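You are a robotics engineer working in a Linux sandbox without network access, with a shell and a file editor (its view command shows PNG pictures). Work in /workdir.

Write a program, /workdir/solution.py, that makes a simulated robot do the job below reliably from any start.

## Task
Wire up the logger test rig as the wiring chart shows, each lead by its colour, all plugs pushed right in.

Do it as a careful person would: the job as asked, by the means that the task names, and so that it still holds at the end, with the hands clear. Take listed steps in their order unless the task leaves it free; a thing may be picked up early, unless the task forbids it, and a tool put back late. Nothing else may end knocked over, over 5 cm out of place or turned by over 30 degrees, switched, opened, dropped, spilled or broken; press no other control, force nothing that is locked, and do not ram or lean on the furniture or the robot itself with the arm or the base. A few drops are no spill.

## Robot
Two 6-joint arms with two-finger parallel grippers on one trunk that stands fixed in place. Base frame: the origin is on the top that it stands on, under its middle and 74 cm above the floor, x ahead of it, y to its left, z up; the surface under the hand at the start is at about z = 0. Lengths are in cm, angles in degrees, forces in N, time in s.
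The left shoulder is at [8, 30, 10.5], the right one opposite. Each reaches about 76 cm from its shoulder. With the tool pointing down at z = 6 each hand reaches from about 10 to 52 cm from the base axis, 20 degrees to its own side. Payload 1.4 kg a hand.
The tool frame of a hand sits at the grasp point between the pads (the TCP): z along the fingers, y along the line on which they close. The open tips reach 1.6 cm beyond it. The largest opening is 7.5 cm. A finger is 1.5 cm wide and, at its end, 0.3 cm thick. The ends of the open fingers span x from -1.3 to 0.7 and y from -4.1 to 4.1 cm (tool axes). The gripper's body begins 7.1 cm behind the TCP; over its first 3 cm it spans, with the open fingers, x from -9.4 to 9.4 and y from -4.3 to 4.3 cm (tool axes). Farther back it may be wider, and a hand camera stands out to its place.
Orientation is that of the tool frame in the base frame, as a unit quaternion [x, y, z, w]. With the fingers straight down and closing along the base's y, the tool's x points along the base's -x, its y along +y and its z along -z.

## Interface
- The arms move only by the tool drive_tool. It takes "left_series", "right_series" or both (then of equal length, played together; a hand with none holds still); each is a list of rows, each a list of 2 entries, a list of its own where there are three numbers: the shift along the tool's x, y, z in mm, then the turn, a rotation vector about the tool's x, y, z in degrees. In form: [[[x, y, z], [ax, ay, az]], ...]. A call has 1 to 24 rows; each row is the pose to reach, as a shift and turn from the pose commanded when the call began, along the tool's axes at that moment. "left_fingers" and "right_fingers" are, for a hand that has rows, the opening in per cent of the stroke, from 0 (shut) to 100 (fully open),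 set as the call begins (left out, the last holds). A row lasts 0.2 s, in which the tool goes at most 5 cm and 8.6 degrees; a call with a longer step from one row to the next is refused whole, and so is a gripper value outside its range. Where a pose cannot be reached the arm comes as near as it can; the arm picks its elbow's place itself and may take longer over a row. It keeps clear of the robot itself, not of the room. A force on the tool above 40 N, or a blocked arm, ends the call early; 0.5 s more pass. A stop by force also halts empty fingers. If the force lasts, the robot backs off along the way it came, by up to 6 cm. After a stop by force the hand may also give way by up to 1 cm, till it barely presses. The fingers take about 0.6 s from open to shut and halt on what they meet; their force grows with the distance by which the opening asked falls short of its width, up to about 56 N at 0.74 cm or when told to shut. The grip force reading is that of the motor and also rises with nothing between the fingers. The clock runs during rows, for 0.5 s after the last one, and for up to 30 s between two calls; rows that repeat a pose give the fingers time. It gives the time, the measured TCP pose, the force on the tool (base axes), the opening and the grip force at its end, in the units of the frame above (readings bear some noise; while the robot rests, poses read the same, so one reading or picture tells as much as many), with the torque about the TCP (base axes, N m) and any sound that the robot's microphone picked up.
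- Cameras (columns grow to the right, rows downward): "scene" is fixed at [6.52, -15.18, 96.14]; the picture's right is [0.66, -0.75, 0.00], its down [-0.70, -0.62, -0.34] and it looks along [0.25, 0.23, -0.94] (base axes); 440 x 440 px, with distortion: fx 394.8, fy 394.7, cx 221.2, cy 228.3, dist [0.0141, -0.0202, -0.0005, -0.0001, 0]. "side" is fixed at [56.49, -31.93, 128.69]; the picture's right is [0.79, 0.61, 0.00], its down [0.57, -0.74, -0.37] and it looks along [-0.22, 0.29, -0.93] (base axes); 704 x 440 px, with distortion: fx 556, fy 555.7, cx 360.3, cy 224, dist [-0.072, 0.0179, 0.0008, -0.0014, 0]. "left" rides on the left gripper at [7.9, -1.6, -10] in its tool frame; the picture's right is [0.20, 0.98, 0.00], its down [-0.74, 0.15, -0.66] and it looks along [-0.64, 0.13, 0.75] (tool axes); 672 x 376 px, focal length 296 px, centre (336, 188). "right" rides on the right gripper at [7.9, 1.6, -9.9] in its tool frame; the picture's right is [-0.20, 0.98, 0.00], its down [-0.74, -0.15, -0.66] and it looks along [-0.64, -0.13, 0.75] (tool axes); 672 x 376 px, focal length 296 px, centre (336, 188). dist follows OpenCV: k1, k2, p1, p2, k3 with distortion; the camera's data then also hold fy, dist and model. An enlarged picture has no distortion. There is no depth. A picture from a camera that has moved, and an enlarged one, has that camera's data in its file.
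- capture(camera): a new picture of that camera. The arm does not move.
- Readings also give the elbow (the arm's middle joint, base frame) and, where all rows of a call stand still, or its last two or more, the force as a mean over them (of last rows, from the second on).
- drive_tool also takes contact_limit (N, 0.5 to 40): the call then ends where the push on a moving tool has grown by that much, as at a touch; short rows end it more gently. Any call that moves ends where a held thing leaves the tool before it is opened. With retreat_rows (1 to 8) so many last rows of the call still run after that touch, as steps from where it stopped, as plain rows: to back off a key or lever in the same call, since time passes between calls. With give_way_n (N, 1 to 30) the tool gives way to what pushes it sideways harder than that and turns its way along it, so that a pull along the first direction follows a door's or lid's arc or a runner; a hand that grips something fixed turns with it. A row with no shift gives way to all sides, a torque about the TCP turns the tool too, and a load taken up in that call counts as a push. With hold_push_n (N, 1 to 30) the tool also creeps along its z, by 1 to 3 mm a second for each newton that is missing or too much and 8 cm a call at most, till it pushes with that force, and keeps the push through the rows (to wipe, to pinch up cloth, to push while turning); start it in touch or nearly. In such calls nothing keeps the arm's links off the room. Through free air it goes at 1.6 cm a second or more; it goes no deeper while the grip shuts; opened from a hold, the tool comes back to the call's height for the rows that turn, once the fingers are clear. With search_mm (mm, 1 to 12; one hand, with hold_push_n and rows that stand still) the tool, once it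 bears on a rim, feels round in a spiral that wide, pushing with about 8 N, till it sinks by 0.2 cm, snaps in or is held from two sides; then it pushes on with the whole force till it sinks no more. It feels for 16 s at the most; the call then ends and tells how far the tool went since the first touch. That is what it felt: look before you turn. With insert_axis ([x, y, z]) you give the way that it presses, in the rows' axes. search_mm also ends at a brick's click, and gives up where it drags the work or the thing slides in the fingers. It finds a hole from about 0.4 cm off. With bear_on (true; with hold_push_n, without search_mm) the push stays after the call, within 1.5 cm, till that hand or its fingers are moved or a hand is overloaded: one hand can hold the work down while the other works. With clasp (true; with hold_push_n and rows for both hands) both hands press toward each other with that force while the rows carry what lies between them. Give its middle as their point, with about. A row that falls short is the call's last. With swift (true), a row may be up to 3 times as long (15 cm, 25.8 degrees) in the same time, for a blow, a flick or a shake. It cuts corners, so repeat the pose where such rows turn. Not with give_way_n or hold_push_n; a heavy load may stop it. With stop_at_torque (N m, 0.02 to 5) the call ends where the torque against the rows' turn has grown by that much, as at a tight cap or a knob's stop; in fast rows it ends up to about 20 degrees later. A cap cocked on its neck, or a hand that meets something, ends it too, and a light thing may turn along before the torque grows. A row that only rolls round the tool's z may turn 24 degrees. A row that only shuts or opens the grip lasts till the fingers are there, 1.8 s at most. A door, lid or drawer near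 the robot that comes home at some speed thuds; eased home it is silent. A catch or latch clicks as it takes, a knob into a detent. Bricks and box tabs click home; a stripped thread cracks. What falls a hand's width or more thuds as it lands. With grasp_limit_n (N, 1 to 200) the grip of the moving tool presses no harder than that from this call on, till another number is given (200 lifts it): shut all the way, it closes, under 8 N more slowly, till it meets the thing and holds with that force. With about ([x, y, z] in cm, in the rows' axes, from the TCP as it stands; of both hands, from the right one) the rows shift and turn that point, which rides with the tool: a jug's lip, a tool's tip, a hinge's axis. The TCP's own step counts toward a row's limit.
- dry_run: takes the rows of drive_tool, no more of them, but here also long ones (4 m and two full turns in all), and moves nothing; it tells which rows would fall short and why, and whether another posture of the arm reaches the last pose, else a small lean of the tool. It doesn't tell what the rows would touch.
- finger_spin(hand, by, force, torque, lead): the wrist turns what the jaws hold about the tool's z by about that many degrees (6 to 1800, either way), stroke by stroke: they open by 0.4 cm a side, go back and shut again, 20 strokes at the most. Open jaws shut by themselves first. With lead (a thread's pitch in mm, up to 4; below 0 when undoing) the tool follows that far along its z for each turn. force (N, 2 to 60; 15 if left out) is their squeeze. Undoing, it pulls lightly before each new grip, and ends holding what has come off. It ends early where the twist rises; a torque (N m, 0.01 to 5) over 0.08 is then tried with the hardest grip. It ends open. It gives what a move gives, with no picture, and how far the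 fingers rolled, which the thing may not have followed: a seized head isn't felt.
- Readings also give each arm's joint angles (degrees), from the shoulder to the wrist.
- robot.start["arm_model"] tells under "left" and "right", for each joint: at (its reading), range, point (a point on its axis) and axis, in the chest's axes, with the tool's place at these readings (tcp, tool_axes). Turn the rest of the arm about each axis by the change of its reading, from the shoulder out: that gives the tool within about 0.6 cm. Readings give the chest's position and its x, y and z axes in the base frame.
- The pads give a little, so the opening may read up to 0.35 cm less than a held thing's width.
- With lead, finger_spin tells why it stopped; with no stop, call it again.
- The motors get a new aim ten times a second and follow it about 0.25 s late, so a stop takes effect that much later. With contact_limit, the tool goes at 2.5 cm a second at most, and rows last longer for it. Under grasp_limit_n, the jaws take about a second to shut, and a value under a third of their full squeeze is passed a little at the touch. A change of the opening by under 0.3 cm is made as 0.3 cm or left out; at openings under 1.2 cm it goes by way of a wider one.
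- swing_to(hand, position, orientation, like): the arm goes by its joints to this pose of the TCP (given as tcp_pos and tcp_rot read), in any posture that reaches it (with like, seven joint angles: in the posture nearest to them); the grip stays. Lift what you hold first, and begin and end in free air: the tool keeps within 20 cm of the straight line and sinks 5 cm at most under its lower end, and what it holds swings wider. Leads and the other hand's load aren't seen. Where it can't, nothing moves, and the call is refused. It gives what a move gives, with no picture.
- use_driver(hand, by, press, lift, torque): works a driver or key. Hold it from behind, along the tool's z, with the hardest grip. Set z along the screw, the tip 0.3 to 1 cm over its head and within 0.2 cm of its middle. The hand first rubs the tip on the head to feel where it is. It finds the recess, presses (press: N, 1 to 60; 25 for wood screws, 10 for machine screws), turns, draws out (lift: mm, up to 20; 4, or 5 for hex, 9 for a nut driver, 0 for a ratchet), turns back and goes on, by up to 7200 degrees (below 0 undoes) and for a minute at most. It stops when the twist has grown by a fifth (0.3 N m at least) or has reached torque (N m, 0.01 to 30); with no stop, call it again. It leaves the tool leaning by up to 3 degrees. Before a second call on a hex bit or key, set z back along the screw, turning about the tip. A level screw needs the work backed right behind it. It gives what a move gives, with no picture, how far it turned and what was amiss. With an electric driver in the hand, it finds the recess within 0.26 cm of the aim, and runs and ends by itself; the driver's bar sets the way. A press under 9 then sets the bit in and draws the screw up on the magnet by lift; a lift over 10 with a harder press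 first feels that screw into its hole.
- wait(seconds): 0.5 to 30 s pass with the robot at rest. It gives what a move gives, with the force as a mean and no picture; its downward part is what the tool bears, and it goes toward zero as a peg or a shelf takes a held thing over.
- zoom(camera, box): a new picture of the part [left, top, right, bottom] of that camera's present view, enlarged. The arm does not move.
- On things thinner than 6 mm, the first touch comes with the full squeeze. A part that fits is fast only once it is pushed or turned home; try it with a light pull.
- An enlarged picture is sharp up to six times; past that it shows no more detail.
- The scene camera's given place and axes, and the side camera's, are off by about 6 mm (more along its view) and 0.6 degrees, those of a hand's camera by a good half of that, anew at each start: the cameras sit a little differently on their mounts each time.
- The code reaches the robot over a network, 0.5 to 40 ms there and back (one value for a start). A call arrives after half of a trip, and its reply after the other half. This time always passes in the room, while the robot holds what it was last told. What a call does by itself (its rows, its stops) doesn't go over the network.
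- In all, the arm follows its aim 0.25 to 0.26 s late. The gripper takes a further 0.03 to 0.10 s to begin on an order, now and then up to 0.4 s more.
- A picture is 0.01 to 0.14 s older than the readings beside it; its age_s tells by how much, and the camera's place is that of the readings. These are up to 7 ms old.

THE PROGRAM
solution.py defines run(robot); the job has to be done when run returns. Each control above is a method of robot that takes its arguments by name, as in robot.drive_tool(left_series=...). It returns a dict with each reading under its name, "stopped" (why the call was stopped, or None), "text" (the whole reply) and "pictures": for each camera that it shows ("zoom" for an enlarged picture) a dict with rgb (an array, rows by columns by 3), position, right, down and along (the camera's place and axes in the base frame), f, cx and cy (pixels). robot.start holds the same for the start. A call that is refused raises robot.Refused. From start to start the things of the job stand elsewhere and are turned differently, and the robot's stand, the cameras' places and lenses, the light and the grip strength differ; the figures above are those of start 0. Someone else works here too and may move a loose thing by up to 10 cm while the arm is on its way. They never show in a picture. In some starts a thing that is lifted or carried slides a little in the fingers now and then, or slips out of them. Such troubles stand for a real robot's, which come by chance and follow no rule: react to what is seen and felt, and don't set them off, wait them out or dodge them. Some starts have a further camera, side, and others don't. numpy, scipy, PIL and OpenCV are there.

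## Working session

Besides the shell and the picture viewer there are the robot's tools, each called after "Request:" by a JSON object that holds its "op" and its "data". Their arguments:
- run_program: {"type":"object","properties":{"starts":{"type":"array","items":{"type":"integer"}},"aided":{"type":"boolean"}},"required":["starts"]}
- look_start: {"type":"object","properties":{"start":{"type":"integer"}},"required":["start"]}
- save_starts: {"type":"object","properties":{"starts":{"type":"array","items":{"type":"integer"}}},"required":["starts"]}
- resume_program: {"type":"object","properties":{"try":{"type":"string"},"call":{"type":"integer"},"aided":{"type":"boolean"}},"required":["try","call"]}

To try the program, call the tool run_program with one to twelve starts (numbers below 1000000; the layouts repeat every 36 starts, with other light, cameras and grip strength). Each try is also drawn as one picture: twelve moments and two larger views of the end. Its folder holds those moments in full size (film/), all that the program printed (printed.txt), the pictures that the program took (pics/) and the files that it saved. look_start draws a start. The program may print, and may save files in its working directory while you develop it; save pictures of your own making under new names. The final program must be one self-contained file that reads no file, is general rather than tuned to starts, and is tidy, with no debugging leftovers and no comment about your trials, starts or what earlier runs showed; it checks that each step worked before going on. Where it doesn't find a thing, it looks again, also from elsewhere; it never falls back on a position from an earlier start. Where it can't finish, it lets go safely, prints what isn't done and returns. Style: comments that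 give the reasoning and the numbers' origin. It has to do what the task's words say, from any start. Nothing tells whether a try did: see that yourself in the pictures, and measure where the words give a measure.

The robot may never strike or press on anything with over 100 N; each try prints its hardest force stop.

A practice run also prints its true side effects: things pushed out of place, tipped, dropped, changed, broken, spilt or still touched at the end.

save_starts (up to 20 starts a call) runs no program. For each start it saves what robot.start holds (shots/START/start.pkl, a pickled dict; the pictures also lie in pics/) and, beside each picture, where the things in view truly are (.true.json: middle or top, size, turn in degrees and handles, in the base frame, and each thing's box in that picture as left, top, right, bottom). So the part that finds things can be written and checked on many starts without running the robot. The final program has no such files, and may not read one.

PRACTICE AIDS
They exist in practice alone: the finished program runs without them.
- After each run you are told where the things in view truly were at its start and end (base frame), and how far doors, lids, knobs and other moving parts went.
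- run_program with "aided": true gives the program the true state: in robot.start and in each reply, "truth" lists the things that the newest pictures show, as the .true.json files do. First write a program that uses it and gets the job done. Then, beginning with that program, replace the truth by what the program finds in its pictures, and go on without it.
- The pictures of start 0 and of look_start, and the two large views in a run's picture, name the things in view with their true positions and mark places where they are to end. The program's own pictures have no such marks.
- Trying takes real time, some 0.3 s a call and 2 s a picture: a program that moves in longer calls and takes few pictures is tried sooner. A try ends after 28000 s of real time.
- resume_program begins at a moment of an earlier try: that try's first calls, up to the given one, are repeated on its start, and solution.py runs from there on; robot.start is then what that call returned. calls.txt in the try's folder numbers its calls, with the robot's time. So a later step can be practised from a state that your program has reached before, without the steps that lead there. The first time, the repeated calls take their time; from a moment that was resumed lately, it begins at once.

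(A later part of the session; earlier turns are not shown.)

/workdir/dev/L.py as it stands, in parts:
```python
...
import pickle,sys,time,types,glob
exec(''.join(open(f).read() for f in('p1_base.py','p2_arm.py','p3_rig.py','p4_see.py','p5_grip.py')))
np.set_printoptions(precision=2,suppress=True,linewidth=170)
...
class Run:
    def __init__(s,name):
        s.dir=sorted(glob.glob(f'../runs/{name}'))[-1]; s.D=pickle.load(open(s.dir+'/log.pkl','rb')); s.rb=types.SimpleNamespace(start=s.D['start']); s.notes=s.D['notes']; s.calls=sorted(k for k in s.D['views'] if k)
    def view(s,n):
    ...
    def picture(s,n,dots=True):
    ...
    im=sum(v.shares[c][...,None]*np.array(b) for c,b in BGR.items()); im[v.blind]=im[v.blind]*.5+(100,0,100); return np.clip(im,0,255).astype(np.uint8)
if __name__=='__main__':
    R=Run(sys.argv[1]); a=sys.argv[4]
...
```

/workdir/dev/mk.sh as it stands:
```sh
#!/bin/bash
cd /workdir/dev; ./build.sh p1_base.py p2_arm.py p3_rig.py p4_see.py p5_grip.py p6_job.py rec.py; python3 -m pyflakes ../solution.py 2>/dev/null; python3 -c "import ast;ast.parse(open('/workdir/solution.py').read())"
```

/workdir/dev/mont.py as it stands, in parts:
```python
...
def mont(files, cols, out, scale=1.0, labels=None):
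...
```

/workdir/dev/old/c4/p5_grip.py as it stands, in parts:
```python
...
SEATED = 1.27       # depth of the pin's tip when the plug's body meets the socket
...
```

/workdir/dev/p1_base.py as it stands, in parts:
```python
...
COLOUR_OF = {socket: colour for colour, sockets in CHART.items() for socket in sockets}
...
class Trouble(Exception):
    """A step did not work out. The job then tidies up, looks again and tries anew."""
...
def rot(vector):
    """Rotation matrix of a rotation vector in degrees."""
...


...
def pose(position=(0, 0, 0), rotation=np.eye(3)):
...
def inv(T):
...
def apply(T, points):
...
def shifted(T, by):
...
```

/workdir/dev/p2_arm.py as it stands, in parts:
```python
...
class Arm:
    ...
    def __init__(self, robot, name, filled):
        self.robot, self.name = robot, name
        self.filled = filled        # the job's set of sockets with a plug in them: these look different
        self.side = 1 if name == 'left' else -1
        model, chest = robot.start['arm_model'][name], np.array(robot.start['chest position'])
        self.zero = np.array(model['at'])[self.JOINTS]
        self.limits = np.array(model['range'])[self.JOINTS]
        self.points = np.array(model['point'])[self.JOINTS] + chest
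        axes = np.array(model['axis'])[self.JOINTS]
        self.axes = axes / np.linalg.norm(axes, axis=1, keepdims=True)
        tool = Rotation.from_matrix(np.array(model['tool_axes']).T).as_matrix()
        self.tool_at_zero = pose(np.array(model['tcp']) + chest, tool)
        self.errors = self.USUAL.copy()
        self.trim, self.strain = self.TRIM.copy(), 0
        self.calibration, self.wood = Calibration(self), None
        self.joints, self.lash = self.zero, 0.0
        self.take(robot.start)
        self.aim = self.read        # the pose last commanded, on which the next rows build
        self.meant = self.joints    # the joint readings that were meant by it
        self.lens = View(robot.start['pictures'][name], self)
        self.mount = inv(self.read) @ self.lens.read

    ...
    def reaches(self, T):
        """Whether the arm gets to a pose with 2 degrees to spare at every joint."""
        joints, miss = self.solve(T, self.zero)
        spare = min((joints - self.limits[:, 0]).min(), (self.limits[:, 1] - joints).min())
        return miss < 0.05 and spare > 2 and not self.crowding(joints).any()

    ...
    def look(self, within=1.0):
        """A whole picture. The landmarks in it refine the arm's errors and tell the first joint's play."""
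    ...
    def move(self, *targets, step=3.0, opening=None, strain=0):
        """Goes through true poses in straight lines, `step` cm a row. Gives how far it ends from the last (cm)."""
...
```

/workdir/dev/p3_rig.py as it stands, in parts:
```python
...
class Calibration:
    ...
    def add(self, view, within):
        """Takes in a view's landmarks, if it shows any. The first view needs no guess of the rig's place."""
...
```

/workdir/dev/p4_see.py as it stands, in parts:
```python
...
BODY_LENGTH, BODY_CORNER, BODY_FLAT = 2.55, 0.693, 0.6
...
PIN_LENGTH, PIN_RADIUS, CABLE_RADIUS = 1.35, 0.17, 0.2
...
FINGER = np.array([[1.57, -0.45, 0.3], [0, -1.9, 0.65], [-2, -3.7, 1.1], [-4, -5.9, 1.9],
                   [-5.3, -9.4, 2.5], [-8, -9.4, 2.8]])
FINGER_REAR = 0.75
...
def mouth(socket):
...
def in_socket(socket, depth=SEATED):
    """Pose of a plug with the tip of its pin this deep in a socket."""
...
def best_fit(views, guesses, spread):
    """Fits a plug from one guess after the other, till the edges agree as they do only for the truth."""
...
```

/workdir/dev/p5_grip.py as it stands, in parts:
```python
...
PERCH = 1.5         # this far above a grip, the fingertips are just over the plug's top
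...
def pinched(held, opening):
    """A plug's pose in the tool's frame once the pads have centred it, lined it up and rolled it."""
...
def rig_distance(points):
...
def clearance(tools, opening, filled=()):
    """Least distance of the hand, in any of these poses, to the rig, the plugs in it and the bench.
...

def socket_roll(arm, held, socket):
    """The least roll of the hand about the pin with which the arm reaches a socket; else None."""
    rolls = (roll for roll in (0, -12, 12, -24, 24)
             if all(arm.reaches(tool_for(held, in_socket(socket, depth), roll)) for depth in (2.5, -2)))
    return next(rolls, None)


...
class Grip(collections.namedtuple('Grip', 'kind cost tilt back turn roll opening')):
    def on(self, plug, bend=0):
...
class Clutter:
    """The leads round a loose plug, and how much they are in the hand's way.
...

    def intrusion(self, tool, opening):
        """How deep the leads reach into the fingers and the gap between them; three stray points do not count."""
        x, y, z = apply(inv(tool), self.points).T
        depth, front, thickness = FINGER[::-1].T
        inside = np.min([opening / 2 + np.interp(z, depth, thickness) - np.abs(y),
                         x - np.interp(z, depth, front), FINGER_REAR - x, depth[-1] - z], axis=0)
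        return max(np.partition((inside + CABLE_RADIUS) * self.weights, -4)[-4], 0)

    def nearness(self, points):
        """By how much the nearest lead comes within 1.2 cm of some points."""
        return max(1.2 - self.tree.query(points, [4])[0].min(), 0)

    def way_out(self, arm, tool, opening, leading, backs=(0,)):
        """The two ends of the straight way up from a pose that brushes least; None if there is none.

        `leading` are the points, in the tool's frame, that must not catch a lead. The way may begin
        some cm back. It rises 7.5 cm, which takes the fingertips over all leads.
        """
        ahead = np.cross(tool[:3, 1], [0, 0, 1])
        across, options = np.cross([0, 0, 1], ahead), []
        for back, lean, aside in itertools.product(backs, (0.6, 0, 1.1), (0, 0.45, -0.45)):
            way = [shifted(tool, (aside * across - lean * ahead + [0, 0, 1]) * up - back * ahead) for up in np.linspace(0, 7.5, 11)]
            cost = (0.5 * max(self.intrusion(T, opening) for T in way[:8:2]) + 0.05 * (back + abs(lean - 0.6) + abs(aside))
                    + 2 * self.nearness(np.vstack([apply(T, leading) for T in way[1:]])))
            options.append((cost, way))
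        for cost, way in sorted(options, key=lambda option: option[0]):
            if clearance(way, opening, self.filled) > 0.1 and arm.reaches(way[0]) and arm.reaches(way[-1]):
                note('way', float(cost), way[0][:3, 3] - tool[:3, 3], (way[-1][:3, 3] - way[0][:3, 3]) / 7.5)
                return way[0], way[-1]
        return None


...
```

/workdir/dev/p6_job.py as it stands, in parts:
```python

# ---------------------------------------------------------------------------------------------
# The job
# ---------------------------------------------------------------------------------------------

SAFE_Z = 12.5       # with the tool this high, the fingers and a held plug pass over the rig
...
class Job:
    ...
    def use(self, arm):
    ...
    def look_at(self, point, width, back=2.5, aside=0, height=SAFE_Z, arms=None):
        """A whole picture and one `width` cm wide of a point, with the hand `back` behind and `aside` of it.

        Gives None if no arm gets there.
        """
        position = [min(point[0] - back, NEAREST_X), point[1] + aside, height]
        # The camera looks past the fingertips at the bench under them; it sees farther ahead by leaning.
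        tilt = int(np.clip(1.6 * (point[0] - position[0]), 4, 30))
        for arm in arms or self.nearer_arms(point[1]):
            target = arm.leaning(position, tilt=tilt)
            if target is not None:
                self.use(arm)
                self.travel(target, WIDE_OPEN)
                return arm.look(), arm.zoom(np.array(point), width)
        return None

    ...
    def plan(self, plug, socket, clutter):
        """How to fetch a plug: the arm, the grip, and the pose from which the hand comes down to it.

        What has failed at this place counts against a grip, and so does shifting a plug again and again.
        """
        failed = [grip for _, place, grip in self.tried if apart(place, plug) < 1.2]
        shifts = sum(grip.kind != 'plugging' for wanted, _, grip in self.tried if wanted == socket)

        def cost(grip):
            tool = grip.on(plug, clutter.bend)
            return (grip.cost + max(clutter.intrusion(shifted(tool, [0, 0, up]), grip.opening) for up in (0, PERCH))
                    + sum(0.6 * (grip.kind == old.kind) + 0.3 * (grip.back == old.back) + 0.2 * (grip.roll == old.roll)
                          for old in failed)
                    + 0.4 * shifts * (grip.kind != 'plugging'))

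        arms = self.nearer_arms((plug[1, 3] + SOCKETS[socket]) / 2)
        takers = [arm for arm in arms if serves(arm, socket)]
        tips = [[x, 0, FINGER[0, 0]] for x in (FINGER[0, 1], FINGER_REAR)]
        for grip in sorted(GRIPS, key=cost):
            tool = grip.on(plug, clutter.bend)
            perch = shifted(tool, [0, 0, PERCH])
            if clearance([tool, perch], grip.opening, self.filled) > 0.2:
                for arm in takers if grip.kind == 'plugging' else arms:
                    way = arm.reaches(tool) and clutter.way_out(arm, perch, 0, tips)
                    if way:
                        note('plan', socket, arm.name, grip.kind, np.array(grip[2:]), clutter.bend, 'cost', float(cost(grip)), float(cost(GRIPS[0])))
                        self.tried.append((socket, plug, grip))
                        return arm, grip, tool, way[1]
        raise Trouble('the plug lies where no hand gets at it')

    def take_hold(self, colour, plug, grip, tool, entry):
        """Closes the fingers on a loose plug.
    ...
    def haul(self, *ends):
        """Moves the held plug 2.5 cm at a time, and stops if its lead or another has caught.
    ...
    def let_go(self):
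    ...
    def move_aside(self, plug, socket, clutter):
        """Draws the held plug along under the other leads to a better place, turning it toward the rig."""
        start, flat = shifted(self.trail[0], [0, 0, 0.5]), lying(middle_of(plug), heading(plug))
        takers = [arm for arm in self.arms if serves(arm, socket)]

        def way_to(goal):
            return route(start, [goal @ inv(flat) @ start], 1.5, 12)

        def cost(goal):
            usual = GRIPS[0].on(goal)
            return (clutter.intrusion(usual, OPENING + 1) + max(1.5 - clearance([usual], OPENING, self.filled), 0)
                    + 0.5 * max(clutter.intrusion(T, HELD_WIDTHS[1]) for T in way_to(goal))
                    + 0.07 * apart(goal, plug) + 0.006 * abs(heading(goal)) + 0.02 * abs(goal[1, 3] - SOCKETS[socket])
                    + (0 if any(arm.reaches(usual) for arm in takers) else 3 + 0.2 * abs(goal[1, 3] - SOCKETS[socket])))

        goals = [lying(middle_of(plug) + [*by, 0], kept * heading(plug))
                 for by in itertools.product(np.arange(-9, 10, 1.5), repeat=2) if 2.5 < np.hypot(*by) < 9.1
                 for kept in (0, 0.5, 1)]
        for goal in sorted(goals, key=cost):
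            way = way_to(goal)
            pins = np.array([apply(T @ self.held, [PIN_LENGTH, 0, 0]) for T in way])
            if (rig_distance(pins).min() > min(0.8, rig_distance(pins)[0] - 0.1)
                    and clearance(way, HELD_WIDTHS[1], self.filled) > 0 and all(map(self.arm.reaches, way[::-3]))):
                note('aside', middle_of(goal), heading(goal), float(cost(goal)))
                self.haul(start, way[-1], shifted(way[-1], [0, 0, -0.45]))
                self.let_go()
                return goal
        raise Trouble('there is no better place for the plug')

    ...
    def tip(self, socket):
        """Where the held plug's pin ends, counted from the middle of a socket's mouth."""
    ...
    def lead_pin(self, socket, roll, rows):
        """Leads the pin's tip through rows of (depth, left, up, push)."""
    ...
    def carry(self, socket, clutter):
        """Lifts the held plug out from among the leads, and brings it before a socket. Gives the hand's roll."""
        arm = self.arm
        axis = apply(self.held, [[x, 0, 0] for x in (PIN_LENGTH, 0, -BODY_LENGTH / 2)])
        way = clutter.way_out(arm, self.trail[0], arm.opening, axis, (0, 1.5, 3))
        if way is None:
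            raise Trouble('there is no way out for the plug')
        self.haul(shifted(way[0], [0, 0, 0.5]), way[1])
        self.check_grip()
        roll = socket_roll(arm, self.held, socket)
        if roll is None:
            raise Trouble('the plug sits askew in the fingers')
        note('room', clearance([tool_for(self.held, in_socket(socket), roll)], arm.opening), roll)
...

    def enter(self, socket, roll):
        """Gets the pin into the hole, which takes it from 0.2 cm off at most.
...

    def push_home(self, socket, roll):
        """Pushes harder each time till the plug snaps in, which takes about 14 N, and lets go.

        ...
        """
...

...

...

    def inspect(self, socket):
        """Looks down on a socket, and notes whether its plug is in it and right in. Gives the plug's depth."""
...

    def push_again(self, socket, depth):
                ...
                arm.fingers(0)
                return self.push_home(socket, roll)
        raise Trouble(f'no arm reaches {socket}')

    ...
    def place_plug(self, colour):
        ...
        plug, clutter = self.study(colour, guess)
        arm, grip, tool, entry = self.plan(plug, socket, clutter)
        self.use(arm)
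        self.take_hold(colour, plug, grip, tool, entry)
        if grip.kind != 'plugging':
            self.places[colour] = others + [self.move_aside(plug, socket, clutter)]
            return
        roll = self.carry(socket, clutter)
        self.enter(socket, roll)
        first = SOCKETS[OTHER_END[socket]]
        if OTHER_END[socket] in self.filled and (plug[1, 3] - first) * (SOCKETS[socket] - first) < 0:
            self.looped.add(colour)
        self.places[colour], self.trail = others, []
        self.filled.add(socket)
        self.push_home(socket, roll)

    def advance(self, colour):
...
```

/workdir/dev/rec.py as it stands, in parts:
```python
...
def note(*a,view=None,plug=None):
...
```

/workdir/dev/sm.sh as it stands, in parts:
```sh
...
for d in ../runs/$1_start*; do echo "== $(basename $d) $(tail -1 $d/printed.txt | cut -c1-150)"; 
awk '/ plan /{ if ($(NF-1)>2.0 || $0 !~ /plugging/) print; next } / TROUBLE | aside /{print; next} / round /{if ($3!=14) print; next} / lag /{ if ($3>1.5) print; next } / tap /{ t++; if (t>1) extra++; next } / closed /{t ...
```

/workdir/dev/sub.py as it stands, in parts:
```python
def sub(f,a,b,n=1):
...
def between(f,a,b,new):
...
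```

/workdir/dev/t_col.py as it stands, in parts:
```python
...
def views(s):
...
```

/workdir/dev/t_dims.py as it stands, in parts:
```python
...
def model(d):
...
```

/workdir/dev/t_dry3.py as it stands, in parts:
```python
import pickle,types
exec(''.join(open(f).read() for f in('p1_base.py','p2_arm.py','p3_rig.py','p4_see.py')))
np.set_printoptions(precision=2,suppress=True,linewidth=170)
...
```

```bash
cd /workdir/dev && cat sub.py && cat > e1.py <<'E'
from sub import *
# 1. joint limits
sub('p2_arm.py','''        self.limits = np.array(model['range'])[self.JOINTS]
''','''        self.limits = np.array(model['range'])[self.JOINTS] + [1.2, -1.2]      # room for trim and friction
''')
sub('p2_arm.py','''        """Whether the arm gets to a pose with 2 degrees to spare at every joint."""''','''        """Whether the arm gets to a pose with something to spare at every joint."""''')
sub('p2_arm.py','spare > 2 and','spare > 0.8 and')
sub('p6_job.py','''                if target is not None:
                    arm.move(target)
                    views.append(arm.look(1.5))
''','''                if target is not None:
                    with contextlib.suppress(*self.mishaps):        # a view from short of the place serves too
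                        arm.move(target)
                    views.append(arm.look(1.5))
''')
# 2. the way out keeps to the side of the way in
between('p5_grip.py','    def intrusion(self, tool, opening):','    def nearness(self, points):','''    def depths(self, tool, opening):
        """How deep each point reaches into the fingers and the gap between them: from any side, and from theirs."""
        x, y, z = apply(inv(tool), self.points).T
        depth, front, thickness = FINGER[::-1].T
        sideways = opening / 2 + np.interp(z, depth, thickness) - np.abs(y)
        inside = np.min([sideways, x - np.interp(z, depth, front), FINGER_REAR - x, depth[-1] - z], axis=0)
        return inside + CABLE_RADIUS, np.sign(y) * (sideways + CABLE_RADIUS)

    def intrusion(self, tool, opening):
        """How much the leads are in the fingers' way. Three stray points do not count."""
        return max(np.partition(self.depths(tool, opening)[0] * self.weights, -4)[-4], 0)

    def part(self, tools, opening):
        """Follows the fingers through some poses as they push the leads aside.

        A hand that left toward a lead that leans on it would take that lead along.
        """
        for tool in tools:
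            inside, sideways = self.depths(tool, opening)
            self.points = self.points + np.outer(sideways * (inside > 0), tool[:3, 1])

''')
between('p5_grip.py','    def way_out(self, arm','''

# ---------------------------------------------------------------------------------------------
# Which plug next''','''    def way_out(self, arm, tool, opening, leading, drags=((0, 0),)):
        """The way up from a pose that brushes least, as (cost, its poses); None if there is none.

        `leading` are the points, in the tool's frame, that must not catch a lead. The way may begin with
        a drag along the bench (back, aside). It rises 7.5 cm, which takes the fingertips over all leads.
        """
        ahead = np.cross(tool[:3, 1], [0, 0, 1])
        across, options = np.cross([0, 0, 1], ahead), []
        for (back, aside), lean, drift in itertools.product(drags, (0.6, 0, 1.1), (0, 0.45, -0.45)):
            drag, rise = aside * across - back * ahead, drift * across - lean * ahead + [0, 0, 1]
            way = [shifted(tool, drag + rise * up) for up in np.linspace(0, 7.5, 11)]
            cost = (0.5 * max(self.intrusion(T, opening) for T in [shifted(tool, drag / 2), *way[:8:2]])
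                    + 2 * self.nearness(np.vstack([apply(T, leading) for T in way[1:]]))
                    + 0.05 * (back + 2 * abs(aside) + abs(lean - 0.6) + abs(drift)))
            options.append((cost, way))
        for cost, way in sorted(options, key=lambda option: option[0]):
            if clearance(way, opening, self.filled) > 0.1 and arm.reaches(way[0]) and arm.reaches(way[-1]):
                note('way', float(cost), way[0][:3, 3] - tool[:3, 3], (way[-1][:3, 3] - way[0][:3, 3]) / 7.5)
                return cost, way
        return None
''')
E
python3 e1.py && git diff --stat 2>/dev/null; tail -c 300 p5_grip.py; grep -n "def way_out" -A26 p5_grip.py | tail -8
```

```text
def sub(f,a,b,n=1):
    s=open(f).read(); assert s.count(a)==n,(f,a,s.count(a)); open(f,'w').write(s.replace(a,b))
def between(f,a,b,new):
    s=open(f).read(); i=s.index(a); j=s.index(b,i); open(f,'w').write(s[:i]+new+s[j:])
_, _, after in outcomes(*state):
                    grown[after] = min(paid + cost, grown.get(after, np.inf))
            beam = dict(sorted(grown.items(), key=outlook)[:12])
        totals.append((min(beam.values()), site, socket))
    return [(site, socket) for _, site, socket in sorted(totals)]
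198-        return None
199-
200-
201-# ---------------------------------------------------------------------------------------------
202-# Which plug next
203-# ---------------------------------------------------------------------------------------------
204-
205-# How a lead runs back from a socket, as (x, share of the way toward its other end): in an arch, or
```

```bash
cd /workdir/dev && cat > t_way.py <<'E'
# replays plan + way out on recorded studies
import re,sys
exec(open('L.py').read().split("if __name__")[0])
LOG=[]
def note(*a,**k): LOG.append(a)
for name in sys.argv[2:]:
  for d in sorted(glob.glob('../runs/'+name)):
    R=Run(d.split('/')[-1]); L=[l for l in open(d+'/notes.txt').read().split('\n') if l]
    st=[(n,T,p) for n,t,T,p in R.notes if t=='study']
    for i,l in enumerate(L):
        w=l.split()
        if w[1]!='plan' or w[4+1]!='plugging': continue
        old=next((x for x in L[i:i+6] if ' way ' in x),None)
        if not old or float(old.split()[2])<float(sys.argv[1]): continue
        n=int(w[0]); S=[s for s in st if s[0]<=n][-4:]; S=[s for s in S if np.allclose(s[2],S[-1][2])]
        colour=COLOUR_OF[w[2]+' '+w[3]]; plug=S[-1][2]
        views=[R.view(s[0]-1) for s in S]
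        t0=time.time(); C=Clutter(views,plug,colour,views[0].filled)
        g=Grip('plugging',0,*np.array(re.search(r'\[(.*?)\]',l)[1].split(),float)); tool=g.on(plug); perch=shifted(tool,[0,0,PERCH])
        arm=R.view(min(c for c in R.calls if c>n)).arm
        tips = [[x, 0, FINGER[0, 0]] for x in (FINGER[0, 1], FINGER_REAR)]
        c,way=C.way_out(arm,perch,0,tips); held=pinched(inv(tool)@plug,1.2)
        axis = apply(held, [[x, 0, 0] for x in (PIN_LENGTH, 0, -BODY_LENGTH / 2)])
        C.part(way[::-1],0); C.part([perch,tool],1.2)
        C.way_out(arm,tool,1.2,axis,list(itertools.product((0,1.5,3),(0,1.5,-1.5,3,-3))))
        print(d[-11:],n,colour,'in',*['%.2f'%LOG[-2][1],LOG[-2][3]],'| old',re.sub(' +',' ',old)[8:],'| new %.2f'%LOG[-1][1],*LOG[-1][2:],'%.1fs'%(time.time()-t0),len(C.points))
E
python3 t_way.py 0.3 '025_*' '026_*' 2>&1 | sed -e 's/  */ /g; s/\[ /[/g; s/ \]/]/g'
```

```text
025_start11 257 orange in 1.66 [-0.56 -0.45 1.] | old 0.64 [0. 0. 0.] [-0.56 -0.45 1.] | new 0.56 [0.05 -1.44 0.] [-0.58 -0.02 1.] 0.3s 3057
025_start12 96 red in 0.60 [0.03 0.43 1.] | old 0.63 [0. 0. 0.] [0.03 0.43 1.] | new 0.05 [0. 0. 0.] [0.03 0.43 1.] 0.3s 4157
/025_start7 101 red in 0.00 [-0.58 0.15 1.] | old 0.42 [-1.44 0.37 0.] [-0.47 0.58 1.] | new 0.15 [0.37 1.44 0.] [-0.58 0.15 1.] 0.4s 6665
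/025_start8 329 red in 0.30 [-0.7 -0.25 1.] | old 0.97 [-2.83 0.9 0.] [-0.13 -0.42 1.] | new 0.59 [-1.42 0.45 0.] [0. 0. 1.] 0.4s 5230
/025_start9 540 white in 0.00 [-0.57 -0.06 1.] | old 0.38 [0. 0. 0.] [-0.53 -0.49 1.] | new 0.02 [0. 0. 0.] [-0.53 -0.49 1.] 0.3s 4444
/025_start9 645 white in 0.00 [0.03 -0.6 1.] | old 0.30 [0. 0. 0.] [0. 0. 1.] | new 0.23 [1.58 -1.42 0.] [0.03 -0.6 1.] 0.3s 2776
026_start16 277 black in 0.00 [-0.17 0.55 1.] | old 1.30 [-0.42 1.38 0.] [-0.17 0.55 1.] | new 0.27 [1.38 0.42 0.] [0.25 0.68 1.] 0.3s 4943
026_start16 327 red in 0.02 [-0.61 0.42 1.] | old 0.85 [0. 0. 0.] [-1.09 -0.05 1.] | new 0.48 [0. 0. 0.] [-1.09 -0.05 1.] 0.4s 4709
026_start16 541 white in 0.02 [-0.58 0.43 1.] | old 0.31 [0. 0. 0.] [-0.58 0.43 1.] | new 0.02 [0. 0. 0.] [-0.58 0.43 1.] 0.4s 4755
026_start18 308 yellow in 0.20 [0.01 0.43 1.] | old 0.58 [0. 0. 0.] [0.01 0.43 1.] | new 0.02 [0. 0. 0.] [-0.56 0.45 1.] 0.3s 3999
026_start18 471 red in 0.02 [-0.69 -0.2 1.] | old 0.31 [0. 0. 0.] [-0.69 -0.2 1.] | new 0.05 [0. 0. 0.] [-1.14 -0.03 1.] 0.4s 5796
026_start20 375 red in 0.00 [-0.58 -0.02 1.] | old 0.31 [0. 0. 0.] [-0.56 -0.45 1.] | new 0.02 [0. 0. 0.] [-0.56 -0.45 1.] 0.3s 4962
026_start20 636 black in 0.02 [-0.72 -0. 1.] | old 0.36 [0. 0. 0.] [-0.72 -0. 1.] | new 0.02 [0. 0. 0.] [-0.72 -0. 1.] 0.4s 3957
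026_start21 743 blue in 0.37 [-1. -0.56 1.] | old 1.10 [0. 0. 0.] [-0.7 -0.18 1.] | new 0.15 [-1.13 0.9 0.] [-0.36 -0.45 1.] 0.3s 4269
026_start22 262 blue in 0.00 [-0.33 -0.47 1.] | old 1.11 [0. 0. 0.] [0.02 -0.72 1.] | new 0.15 [1.18 -0.83 0.] [-0.33 -0.47 1.] 0.3s 2360
026_start22 367 orange in 1.10 [-1.06 0.42 1.] | old 0.88 [0. 0. 0.] [-0.58 0.43 1.] | new 0.15 [-0.02 1.44 0.] [-0.58 -0.01 1.] 0.3s 4641
026_start22 707 black in 2.24 [-1.1 -0.44 1.] | old 2.15 [-3. 0.03 0.] [-1.1 0.01 1.] | new 0.82 [-1.52 -1.48 0.] [-0.6 -0.44 1.] 0.4s 5931
026_start24 319 orange in 2.22 [-0.28 -0.69 1.] | old 2.42 [0. 0. 0.] [-0.23 0.38 1.] | new 0.94 [-1.8 -2.79 0.] [0.23 -0.38 1.] 0.4s 4234
026_start24 800 black in 0.00 [-0.14 0.56 1.] | old 0.40 [0. 0. 0.] [-0.42 -0.1 1.] | new 0.03 [0. 0. 0.] [0. 0. 1.] 0.3s 2710
026_start25 102 green in 0.22 [0.04 0.43 1.] | old 0.75 [0. 0. 0.] [-0.53 0.49 1.] | new 0.48 [0. 0. 0.] [-0.53 0.49 1.] 0.3s 5021
```

```bash
cd /workdir/dev && cat > e2.py <<'E'
from sub import *
sub('p5_grip.py','''def socket_roll(arm''','''def keeps_off_rig(tools, points):
    """Whether points that ride with the tool stay clear of the rig's base plate, or at least come no nearer."""
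    gaps = [rig_distance(apply(tool, points)).min() for tool in tools]
    return min(gaps) > min(0.8, gaps[0] - 0.1)


def socket_roll(arm''')
sub('p5_grip.py','''"""The way up from a pose that brushes least, as (cost, its poses); None if there is none.''','''"""The poses of the way up from a pose that brushes least; None if there is none.''')
sub('p5_grip.py','''            if clearance(way, opening, self.filled) > 0.1 and arm.reaches(way[0]) and arm.reaches(way[-1]):
''','''            if (clearance(way, opening, self.filled) > 0.1 and keeps_off_rig([tool, *way], leading)
                    and arm.reaches(way[0]) and arm.reaches(way[-1])):
''')
sub('p5_grip.py','return cost, way\n','return way\n')
sub('p6_job.py','the arm, the grip, and the pose from which the hand comes down to it.',"the arm, the grip, the tool's pose in it, and the way down to it.")
sub('p6_job.py','return arm, grip, tool, way[1]','return arm, grip, tool, way[::-1]')
sub('p6_job.py','''            pins = np.array([apply(T @ self.held, [PIN_LENGTH, 0, 0]) for T in way])
            if (rig_distance(pins).min() > min(0.8, rig_distance(pins)[0] - 0.1)
                    and clearance''','''            if (keeps_off_rig([start, *way], apply(self.held, [[PIN_LENGTH, 0, 0]]))
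                    and clearance''')
sub('p6_job.py','''        way = clutter.way_out(arm, self.trail[0], arm.opening, axis, (0, 1.5, 3))
''','''        way = clutter.way_out(arm, self.trail[0], arm.opening, axis, itertools.product((0, 1.5, 3), (0, 1.5, -1.5, 3, -3)))
''')
sub('p6_job.py','self.haul(shifted(way[0], [0, 0, 0.5]), way[1])','self.haul(shifted(way[0], [0, 0, 0.5]), way[-1])')
sub('p6_job.py','''        arm, grip, tool, entry = self.plan(plug, socket, clutter)
        self.use(arm)
        self.take_hold(colour, plug, grip, tool, entry)
''','''        arm, grip, tool, way = self.plan(plug, socket, clutter)
        self.use(arm)
        self.take_hold(colour, plug, grip, tool, way[0])
        clutter.part(way, 0)
        clutter.part([way[-1], tool], arm.opening)
''')
between('p6_job.py','    def push_home(self','    def inspect(self','''    def push_home(self, socket, roll, forces=(14, 16, 18, 21)):
        """Pushes harder each time till the plug snaps in, which takes about 14 N. Gives whether it did.

        Each push eases off within its call: one that lasts would read as a blocked arm.
        """
        left, up = np.clip(self.tip(socket)[1:], -0.15, 0.15)

        def push(*steps):
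            depth = min(self.tip(socket)[0] + 0.3, SEATED)
            with contextlib.suppress(Trouble):      # whatever stopped it, the look afterwards tells
                self.lead_pin(socket, roll, [(depth, left, up, force) for force in steps])
            note('push', steps, self.tip(socket), self.arm.heard, self.arm.reply['stopped'] or '')
            return 'snap' in self.arm.heard

        snapped = any(push(9, most - 3, most, most, most - 4, 8) for most in forces)
        if snapped:     # the snap comes 0.1 before the end
            push(11, 14, 14, 10, 8)
        push(6, 3, 1, 0)
        return snapped

''')
sub('p6_job.py','''                return self.push_home(socket, roll)
''','''                self.push_home(socket, roll, (14, 16, 18, 21) if depth < 1.1 else (14, 16))
                return self.let_go()
''')
sub('p6_job.py','''        self.enter(socket, roll)
        first''','''        self.enter(socket, roll)
        # A pin that has wedged stops 0.5 short and needs a new grip. Deeper than that, a lead lies between.
        if not self.push_home(socket, roll) and (self.tip(socket)[0] > 0.92 or np.abs(arm.strain).max() > 1):
            self.lead_pin(socket, roll, [(0.6, 0, 0, -5), (0.2, 0, 0, -8), (-0.4, 0, 0, -4), (-1, 0, 0, 0), (-1.6, 0, 0, 0)])
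            raise Trouble('a lead has caught on the pin')
        first''')
sub('p6_job.py','''        self.places[colour], self.trail = others, []
        self.filled.add(socket)
        self.push_home(socket, roll)
''','''        self.places[colour] = others
        self.filled.add(socket)
        self.let_go()
''')
E
python3 e2.py && sed -i 's/c,way=C.way_out/way=C.way_out/' t_way.py && python3 t_way.py 0.8 '025_*' '026_*' 2>&1 | sed -e 's/  */ /g; s/\[ /[/g; s/ \]/]/g'; grep -h " inspect " ../runs/02[56]_*/notes.txt | awk '$6<0.8 && $6>0.3' | awk '{print $3,$4}' | sort | uniq -c
```

```text
/025_start8 329 red in 0.30 [-0.7 -0.25 1.] | old 0.97 [-2.83 0.9 0.] [-0.13 -0.42 1.] | new 0.59 [-1.42 0.45 0.] [0. 0. 1.] 0.4s 5230
026_start16 277 black in 0.00 [-0.17 0.55 1.] | old 1.30 [-0.42 1.38 0.] [-0.17 0.55 1.] | new 0.27 [1.38 0.42 0.] [0.25 0.68 1.] 0.4s 4943
026_start16 327 red in 0.02 [-0.61 0.42 1.] | old 0.85 [0. 0. 0.] [-1.09 -0.05 1.] | new 0.48 [0. 0. 0.] [-1.09 -0.05 1.] 0.4s 4709
026_start21 743 blue in 0.37 [-1. -0.56 1.] | old 1.10 [0. 0. 0.] [-0.7 -0.18 1.] | new 0.15 [-1.13 0.9 0.] [-0.36 -0.45 1.] 0.5s 4269
026_start22 262 blue in 0.00 [-0.33 -0.47 1.] | old 1.11 [0. 0. 0.] [0.02 -0.72 1.] | new 0.15 [1.18 -0.83 0.] [-0.33 -0.47 1.] 0.4s 2360
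026_start22 367 orange in 1.10 [-1.06 0.42 1.] | old 0.88 [0. 0. 0.] [-0.58 0.43 1.] | new 0.15 [-0.02 1.44 0.] [-0.58 -0.01 1.] 0.4s 4641
026_start22 707 black in 2.24 [-1.1 -0.44 1.] | old 2.15 [-3. 0.03 0.] [-1.1 0.01 1.] | new 0.82 [-1.52 -1.48 0.] [-0.6 -0.44 1.] 0.4s 5931
026_start24 319 orange in 2.22 [-0.28 -0.69 1.] | old 2.42 [0. 0. 0.] [-0.23 0.38 1.] | new 0.94 [-1.8 -2.79 0.] [0.23 -0.38 1.] 0.4s 4234
     30 LOGGER GND
     25 LOGGER RX
      1 RECEIVER TX
      6 SUPPLY GND
```

```bash
cd /workdir/dev && grep -H " inspect .* GND" ../runs/02[56]_*/notes.txt | awk '$6<0.82 && $6>0.3' | sed 's/.*runs\///; s/\/notes.txt:/ /' | awk '{printf "%s %s %s %s %s| ", $1,$2,$4,$6,$7}'; cat > t_ins.py <<'E'
import re,sys
exec(open('L.py').read().split("if __name__")[0])
ims=[];lab=[]
for name,n in [a.split(':') for a in sys.argv[1:]]:
    R=Run(name); ims.append(R.picture(int(n))); lab.append(name[-7:]+':'+n)
mont(ims,3,'v/a.png',0.85,lab)
E
python3 t_ins.py 025_start9:262 025_start9:276 025_start9:308
```

```text
025_start10 506 LOGGER 1.43 0.72| 025_start10 889 LOGGER 1.53 0.68| 025_start11 733 LOGGER 1.46 0.79| 025_start11 808 LOGGER 1.43 0.79| 025_start12 262 LOGGER 1.38 0.80| 025_start12 839 LOGGER 1.39 0.80| 025_start13 398 LOGGER 1.41 0.67| 025_start13 662 SUPPLY 1.33 0.78| 025_start13 781 SUPPLY 1.31 0.79| 025_start13 793 LOGGER 1.39 0.70| 025_start14 94 LOGGER 1.46 0.70| 025_start14 320 SUPPLY 1.31 0.81| 025_start14 833 SUPPLY 1.31 0.81| 025_start14 845 LOGGER 1.40 0.71| 025_start15 506 SUPPLY 1.30 0.77| 025_start15 672 LOGGER 1.39 0.70| 025_start15 802 LOGGER 1.38 0.69| 025_start7 296 LOGGER 1.40 0.70| 025_start7 1047 SUPPLY 1.34 0.80| 025_start7 1059 LOGGER 1.42 0.71| 025_start8 86 SUPPLY 1.30 0.81| 025_start8 262 LOGGER 1.37 0.78| 025_start8 798 SUPPLY 1.30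 0.77| 025_start8 810 LOGGER 1.38 0.80| 025_start9 262 LOGGER 1.03 0.72| 025_start9 276 LOGGER 1.03 0.73| 025_start9 291 LOGGER 1.10 0.74| 025_start9 308 LOGGER 1.22 0.81| 026_start16 312 LOGGER 1.27 0.81| 026_start18 290 LOGGER 1.41 0.72| 026_start18 866 LOGGER 1.40 0.70| 026_start20 296 LOGGER 1.49 0.70| 026_start20 679 SUPPLY 1.36 0.77| 026_start20 794 SUPPLY 1.35 0.78| 026_start20 806 LOGGER 1.42 0.69| 026_start21 600 LOGGER 1.29 0.75| 026_start22 751 LOGGER 1.41 0.69| 026_start22 754 LOGGER 1.41 0.74| 026_start22 851 LOGGER 1.40 0.68| 026_start23 521 LOGGER 1.39 0.74| 026_start23 831 LOGGER 1.38 0.68| 026_start24 585 SUPPLY 1.32 0.81| 026_start24 840 LOGGER 1.42 0.79| 026_start24 970 LOGGER 1.37 0.81| 026_start24 1164 LOGGER 1.46 0.79| 026_start24 1362 LOGGER 1.37 0.81| 026_start25 400 LOGGER 1.42 0.71| 026_start25 818 LOGGER 1.43 0.69| 
```

View /workdir/dev/v/a.png

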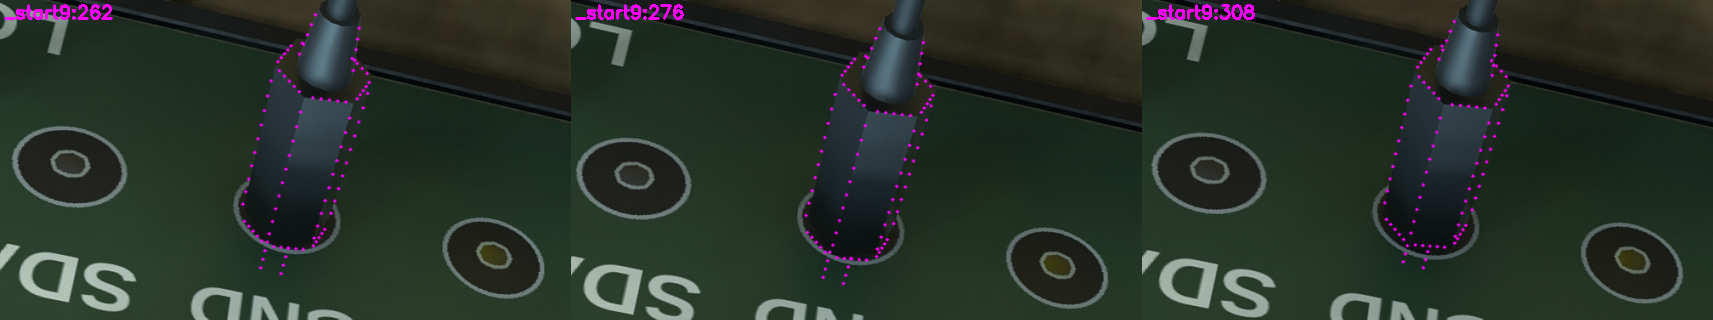

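```bash
cd /workdir/dev && cat > t_ins2.py <<'E'
import re,sys
exec(open('L.py').read().split("if __name__")[0])
from multiprocessing import Pool
def work(d):
    R=Run(d.split('/')[-1]); out=[]
    for l in open(d+'/notes.txt'):
        w=l.split()
        if len(w)>6 and w[1]=='inspect' and float(w[5])>0.5:
            socket=w[2]+' '+w[3]; res=[]
            for k,rolls in((0,(0,)),(0,(0,20,40)),(1,(0,)),(1,(0,20,40))):
                v=R.view(int(w[0])); v.T=next(T for n,t,T,p in R.notes if n==int(w[0]))
                if k:
                    s=int(0.16*v.f/np.linalg.norm(mouth(socket)-v.T[:3,3]))|1
                    v.rgb=cv2.morphologyEx(v.rgb,cv2.MORPH_OPEN,cv2.getStructuringElement(cv2.MORPH_ELLIPSE,(s,s)))
                g=[in_socket(socket,SEATED-o)@pose(rotation=rot([r,0,0])) for o in(0,.35,.7,1.05) for r in rolls]
                p,e=best_fit([v],g,[0.25,0.04,0.04,20,1.5,1.5]); res+=[p[0,3]+PIN_LENGTH,e]
            out.append((d[-11:],int(w[0]),socket,res))
    return out
O=sum(Pool(6).map(work,sorted(glob.glob('../runs/02[56]_*'))),[])
pickle.dump(O,open('ins.pkl','wb'))
for name,f in(('LOGGER GND',lambda s:s=='LOGGER GND'),('SUPPLY GND',lambda s:s=='SUPPLY GND'),('rest',lambda s:'GND' not in s)):
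    A=np.array([o[3] for o in O if f(o[2]) and not(o[0].endswith('24') and o[2]=='LOGGER RX')])
    print(name,len(A)); print(np.percentile(A,[0,5,25,50,75,95,100],axis=0))
E
nproc; time OMP_NUM_THREADS=1 python3 t_ins2.py
```

```text
2
LOGGER GND 51
[[1.03 0.67 1.03 0.67 1.02 0.57 1.01 0.58]
 [1.16 0.68 1.16 0.68 1.15 0.65 1.15 0.65]
 [1.33 0.7  1.33 0.7  1.3  0.69 1.3  0.7 ]
 [1.39 0.78 1.39 0.79 1.33 0.75 1.33 0.75]
 [1.41 0.82 1.41 0.82 1.38 0.79 1.38 0.8 ]
 [1.46 0.87 1.46 0.87 1.42 0.83 1.43 0.83]
 [1.53 0.88 1.53 0.88 1.46 0.85 1.46 0.85]]
SUPPLY GND 37
[[1.18 0.77 1.18 0.77 1.18 0.73 1.18 0.73]
 [1.28 0.77 1.28 0.78 1.28 0.73 1.28 0.73]
 [1.31 0.81 1.31 0.81 1.31 0.76 1.31 0.76]
 [1.31 0.83 1.31 0.83 1.32 0.78 1.32 0.79]
 [1.34 0.85 1.34 0.85 1.34 0.81 1.34 0.81]
 [1.37 0.86 1.37 0.86 1.37 0.82 1.37 0.82]
 [1.58 0.88 1.58 0.88 1.58 0.83 1.58 0.83]]
rest 432
[[0.77 0.76 0.77 0.76 0.77 0.77 0.77 0.78]
 [1.25 0.85 1.25 0.85 1.25 0.82 1.24 0.82]
 [1.28 0.88 1.28 0.88 1.27 0.85 1.27 0.85]
 [1.3  0.89 1.3  0.89 1.29 0.86 1.29 0.86]
 [1.32 0.9  1.32 0.9  1.31 0.88 1.31 0.88]
 [1.38 0.92 1.38 0.92 1.38 0.9  1.38 0.9 ]
 [1.57 0.95 1.57 0.95 1.56 0.92 1.56 0.92]]
real	1m23.537s
user	2m23.120s
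sys	0m4.069s
```

```bash
cd /workdir/dev && python3 - <<'E'
s=open('t_ins2.py').read()
s=s.replace("for k,rolls in((0,(0,)),(0,(0,20,40)),(1,(0,)),(1,(0,20,40))):","for k,sp in((0,[.25,.04,.01,20,1.5,1.5]),(0,[.25,.04,.003,20,1.5,1.5]),(0,[.25,.04,.003,20,.1,1.5]),(1,[.25,.04,.003,20,1.5,1.5])):")
s=s.replace("for r in rolls","for r in (0,)").replace("[0.25,0.04,0.04,20,1.5,1.5]","sp").replace('Pool(6)','Pool(2)')
open('t_ins2.py','w').write(s)
E
time OMP_NUM_THREADS=1 python3 t_ins2.py; python3 -c "
import pickle,numpy as np
np.set_printoptions(precision=2,suppress=True)
for o in pickle.load(open('ins.pkl','rb')):
    if (o[3][2]<1.21 or o[3][2]>1.4) and not(o[0].endswith('24') and o[2]=='LOGGER RX'): print(*o[:3],np.array(o[3]))"
```

```text
LOGGER GND 51
[[1.05 0.66 1.05 0.67 0.95 0.67 1.04 0.57]
 [1.19 0.68 1.19 0.68 1.13 0.75 1.19 0.65]
 [1.36 0.71 1.37 0.71 1.29 0.77 1.32 0.69]
 [1.41 0.76 1.42 0.76 1.32 0.78 1.37 0.74]
 [1.45 0.81 1.45 0.82 1.35 0.8  1.41 0.79]
 [1.51 0.86 1.51 0.86 1.41 0.82 1.48 0.82]
 [1.56 0.87 1.56 0.86 1.44 0.83 1.52 0.83]]
SUPPLY GND 37
[[1.22 0.75 1.22 0.75 1.21 0.71 1.22 0.72]
 [1.31 0.77 1.31 0.77 1.29 0.73 1.31 0.72]
 [1.33 0.8  1.33 0.8  1.32 0.76 1.34 0.75]
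 [1.35 0.82 1.35 0.82 1.33 0.78 1.35 0.77]
 [1.36 0.84 1.36 0.83 1.35 0.8  1.36 0.79]
 [1.4  0.86 1.41 0.86 1.38 0.84 1.41 0.81]
 [1.6  0.87 1.61 0.87 1.59 0.84 1.61 0.81]]
rest 432
[[0.8  0.69 0.8  0.69 0.76 0.65 0.8  0.71]
 [1.3  0.81 1.3  0.81 1.28 0.74 1.3  0.78]
 [1.33 0.85 1.33 0.85 1.31 0.78 1.33 0.82]
 [1.34 0.87 1.35 0.86 1.33 0.8  1.35 0.84]
 [1.37 0.88 1.37 0.88 1.35 0.82 1.37 0.85]
 [1.43 0.91 1.44 0.9  1.41 0.85 1.44 0.88]
 [1.6  0.93 1.61 0.93 1.59 0.88 1.61 0.91]]
025_start10 506 LOGGER GND [1.46 0.71 1.46 0.71 1.34 0.79 1.45 0.68]
025_start10 621 LOGGER SCL [0.8  0.92 0.8  0.92 0.76 0.81 0.81 0.9 ]
025_start10 802 SENSOR SDA [1.57 0.85 1.58 0.85 1.56 0.81 1.58 0.82]
025_start10 871 LOGGER SDA [1.41 0.9  1.42 0.9  1.41 0.85 1.42 0.88]
025_start10 874 SUPPLY PWR [1.6  0.86 1.61 0.86 1.59 0.78 1.61 0.82]
025_start10 877 SUPPLY GND [1.6  0.82 1.61 0.82 1.59 0.78 1.61 0.72]
025_start10 880 SENSOR SDA [1.53 0.85 1.54 0.85 1.52 0.78 1.54 0.82]
025_start10 883 SENSOR SCL [1.5  0.86 1.5  0.86 1.48 0.78 1.5  0.85]
025_start10 886 LOGGER PWR [1.44 0.83 1.45 0.83 1.43 0.78 1.45 0.8 ]
025_start10 889 LOGGER GND [1.56 0.68 1.56 0.68 1.42 0.75 1.44 0.73]
025_start10 892 LOGGER GND [1.44 0.86 1.44 0.86 1.41 0.8  1.45 0.81]
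025_start10 905 LOGGER RX [1.43 0.88 1.44 0.87 1.41 0.78 1.44 0.85]
025_start10 908 LOGGER PPS [1.4  0.89 1.41 0.89 1.38 0.8  1.41 0.85]
025_start11 569 LOGGER SCL [1.44 0.84 1.45 0.84 1.43 0.78 1.45 0.84]
025_start11 733 LOGGER GND [1.5  0.76 1.5  0.76 1.39 0.77 1.41 0.77]
025_start11 808 LOGGER GND [1.47 0.77 1.47 0.77 1.34 0.81 1.37 0.74]
025_start11 814 LOGGER SCL [1.4  0.87 1.41 0.86 1.37 0.79 1.41 0.86]
025_start12 262 LOGGER GND [1.41 0.79 1.41 0.78 1.3  0.76 1.41 0.72]
025_start12 839 LOGGER GND [1.43 0.78 1.43 0.78 1.29 0.77 1.32 0.73]
025_start13 793 LOGGER GND [1.42 0.69 1.42 0.7  1.28 0.78 1.3  0.79]
025_start14 94 LOGGER GND [1.5  0.7  1.5  0.7  1.38 0.77 1.48 0.68]
025_start14 505 LOGGER SDA [1.44 0.87 1.45 0.87 1.41 0.8  1.45 0.84]
025_start14 845 LOGGER GND [1.44 0.71 1.44 0.71 1.31 0.75 1.42 0.66]
025_start15 231 LOGGER RX [1.43 0.85 1.44 0.85 1.42 0.78 1.44 0.81]
025_start15 338 LOGGER TX [1.4  0.87 1.4  0.87 1.39 0.83 1.4  0.85]
025_start15 614 LOGGER SCL [1.46 0.86 1.47 0.85 1.44 0.77 1.46 0.81]
025_start15 672 LOGGER GND [1.41 0.7  1.41 0.7  1.29 0.78 1.31 0.74]
025_start15 802 LOGGER GND [1.41 0.68 1.42 0.69 1.29 0.76 1.31 0.68]
025_start15 815 LOGGER TX [1.43 0.85 1.44 0.85 1.4  0.79 1.44 0.8 ]
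/025_start7 296 LOGGER GND [1.43 0.7  1.44 0.7  1.32 0.75 1.35 0.64]
/025_start7 1059 LOGGER GND [1.44 0.71 1.44 0.71 1.31 0.74 1.34 0.68]
/025_start7 1081 RECEIVER RX [1.41 0.8  1.41 0.8  1.37 0.74 1.42 0.76]
/025_start7 1084 RECEIVER PPS [1.42 0.82 1.43 0.81 1.39 0.74 1.43 0.75]
/025_start8 262 LOGGER GND [1.4  0.77 1.41 0.76 1.29 0.79 1.4  0.75]
/025_start8 810 LOGGER GND [1.41 0.79 1.42 0.78 1.27 0.81 1.41 0.77]
/025_start8 832 RECEIVER RX [1.4  0.84 1.41 0.84 1.39 0.79 1.41 0.86]
/025_start8 835 RECEIVER PPS [1.4  0.85 1.4  0.84 1.38 0.77 1.4  0.82]
/025_start9 262 LOGGER GND [1.05 0.73 1.05 0.73 0.96 0.77 1.04 0.69]
/025_start9 276 LOGGER GND [1.05 0.74 1.05 0.74 0.95 0.77 1.04 0.69]
/025_start9 291 LOGGER GND [1.13 0.73 1.14 0.73 1.03 0.81 1.13 0.7 ]
/025_start9 359 LOGGER PWR [1.47 0.86 1.48 0.85 1.45 0.77 1.48 0.83]
/025_start9 410 SENSOR SDA [1.48 0.82 1.49 0.82 1.47 0.76 1.49 0.8 ]
/025_start9 524 SUPPLY PWR [1.44 0.84 1.44 0.84 1.42 0.77 1.44 0.8 ]
/025_start9 841 SUPPLY PWR [1.43 0.84 1.43 0.83 1.41 0.74 1.43 0.78]
/025_start9 844 SUPPLY GND [1.44 0.83 1.44 0.83 1.4  0.76 1.44 0.77]
/025_start9 847 SENSOR SDA [1.45 0.82 1.46 0.81 1.42 0.75 1.46 0.79]
/025_start9 850 SENSOR SCL [1.45 0.82 1.46 0.81 1.41 0.73 1.46 0.8 ]
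/025_start9 853 LOGGER PWR [1.45 0.87 1.45 0.87 1.41 0.78 1.45 0.85]
/025_start9 856 LOGGER GND [1.49 0.79 1.5  0.78 1.44 0.77 1.49 0.72]
026_start18 290 LOGGER GND [1.43 0.71 1.43 0.72 1.31 0.81 1.32 0.79]
026_start18 866 LOGGER GND [1.43 0.7  1.43 0.7  1.29 0.77 1.32 0.74]
026_start20 296 LOGGER GND [1.53 0.69 1.53 0.69 1.41 0.76 1.51 0.67]
026_start20 299 LOGGER GND [1.4  0.82 1.4  0.82 1.37 0.8  1.4  0.76]
026_start20 357 LOGGER SCL [1.42 0.84 1.43 0.84 1.4  0.76 1.43 0.81]
026_start20 408 LOGGER PWR [1.4  0.71 1.41 0.75 1.39 0.72 1.41 0.77]
026_start20 460 SENSOR SCL [1.41 0.85 1.41 0.84 1.39 0.78 1.41 0.8 ]
026_start20 511 SENSOR SDA [1.4  0.8  1.41 0.8  1.38 0.74 1.41 0.77]
026_start20 569 LOGGER SDA [1.4  0.86 1.41 0.85 1.39 0.79 1.41 0.84]
026_start20 621 SUPPLY PWR [1.42 0.84 1.42 0.83 1.4  0.74 1.42 0.79]
026_start20 791 SUPPLY PWR [1.4  0.83 1.4  0.83 1.38 0.73 1.41 0.78]
026_start20 806 LOGGER GND [1.45 0.69 1.46 0.69 1.33 0.72 1.45 0.64]
026_start20 821 LOGGER RX [1.45 0.89 1.46 0.88 1.41 0.78 1.46 0.85]
026_start22 751 LOGGER GND [1.43 0.69 1.43 0.69 1.32 0.78 1.33 0.67]
026_start22 754 LOGGER GND [1.46 0.74 1.47 0.74 1.34 0.82 1.37 0.77]
026_start22 851 LOGGER GND [1.43 0.68 1.44 0.68 1.3  0.75 1.32 0.71]
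026_start22 870 LOGGER PPS [1.41 0.81 1.42 0.81 1.37 0.73 1.42 0.76]
026_start22 873 RECEIVER TX [1.41 0.69 1.42 0.69 1.36 0.65 1.42 0.71]
026_start22 876 RECEIVER RX [1.42 0.84 1.42 0.84 1.38 0.78 1.42 0.8 ]
026_start23 521 LOGGER GND [1.41 0.74 1.41 0.74 1.3  0.75 1.4  0.68]
026_start23 831 LOGGER GND [1.41 0.66 1.42 0.67 1.28 0.67 1.39 0.57]
026_start24 87 LOGGER TX [0.8  0.92 0.8  0.91 0.76 0.77 0.8  0.9 ]
026_start24 101 LOGGER TX [1.44 0.88 1.44 0.88 1.43 0.82 1.45 0.84]
026_start24 152 RECEIVER RX [1.43 0.88 1.44 0.88 1.42 0.82 1.44 0.86]
026_start24 251 RECEIVER PPS [1.4  0.83 1.4  0.83 1.39 0.75 1.4  0.83]
026_start24 840 LOGGER GND [1.48 0.76 1.49 0.76 1.37 0.78 1.48 0.71]
026_start24 967 LOGGER PWR [1.4  0.88 1.41 0.88 1.39 0.81 1.41 0.86]
026_start24 970 LOGGER GND [1.41 0.8  1.41 0.79 1.39 0.78 1.4  0.65]
026_start24 977 LOGGER SCL [1.41 0.86 1.41 0.86 1.38 0.8  1.41 0.85]
026_start24 989 LOGGER PPS [1.43 0.86 1.44 0.86 1.4  0.79 1.44 0.85]
026_start24 992 RECEIVER TX [1.43 0.85 1.43 0.84 1.4  0.77 1.43 0.83]
026_start24 995 RECEIVER RX [1.43 0.85 1.44 0.84 1.4  0.76 1.44 0.82]
026_start24 998 RECEIVER PPS [1.43 0.8  1.44 0.8  1.41 0.75 1.44 0.8 ]
026_start24 1161 LOGGER PWR [1.41 0.87 1.41 0.86 1.38 0.78 1.41 0.84]
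026_start24 1164 LOGGER GND [1.52 0.76 1.53 0.76 1.37 0.76 1.52 0.7 ]
026_start24 1174 LOGGER TX [1.42 0.88 1.43 0.88 1.4  0.83 1.43 0.84]
026_start24 1183 LOGGER PPS [1.41 0.87 1.41 0.87 1.39 0.8  1.41 0.85]
026_start24 1186 RECEIVER TX [1.42 0.87 1.42 0.86 1.4  0.77 1.42 0.85]
026_start24 1189 RECEIVER RX [1.44 0.85 1.45 0.85 1.41 0.76 1.44 0.83]
026_start24 1192 RECEIVER PPS [1.47 0.82 1.48 0.81 1.45 0.76 1.48 0.81]
026_start24 1359 LOGGER PWR [1.41 0.89 1.41 0.89 1.39 0.81 1.41 0.86]
026_start24 1362 LOGGER GND [1.4  0.78 1.4  0.78 1.36 0.79 1.39 0.68]
026_start24 1378 LOGGER PPS [1.46 0.87 1.46 0.86 1.43 0.8  1.46 0.85]
026_start24 1381 RECEIVER TX [1.45 0.83 1.45 0.83 1.42 0.77 1.45 0.83]
026_start24 1384 RECEIVER RX [1.46 0.85 1.46 0.85 1.43 0.77 1.46 0.84]
026_start24 1387 RECEIVER PPS [1.47 0.83 1.47 0.82 1.45 0.77 1.47 0.81]
026_start25 400 LOGGER GND [1.45 0.71 1.46 0.71 1.33 0.83 1.35 0.8 ]
026_start25 818 LOGGER GND [1.46 0.69 1.46 0.69 1.33 0.78 1.35 0.8 ]
real	1m7.586s
user	1m53.750s
sys	0m2.902s
```

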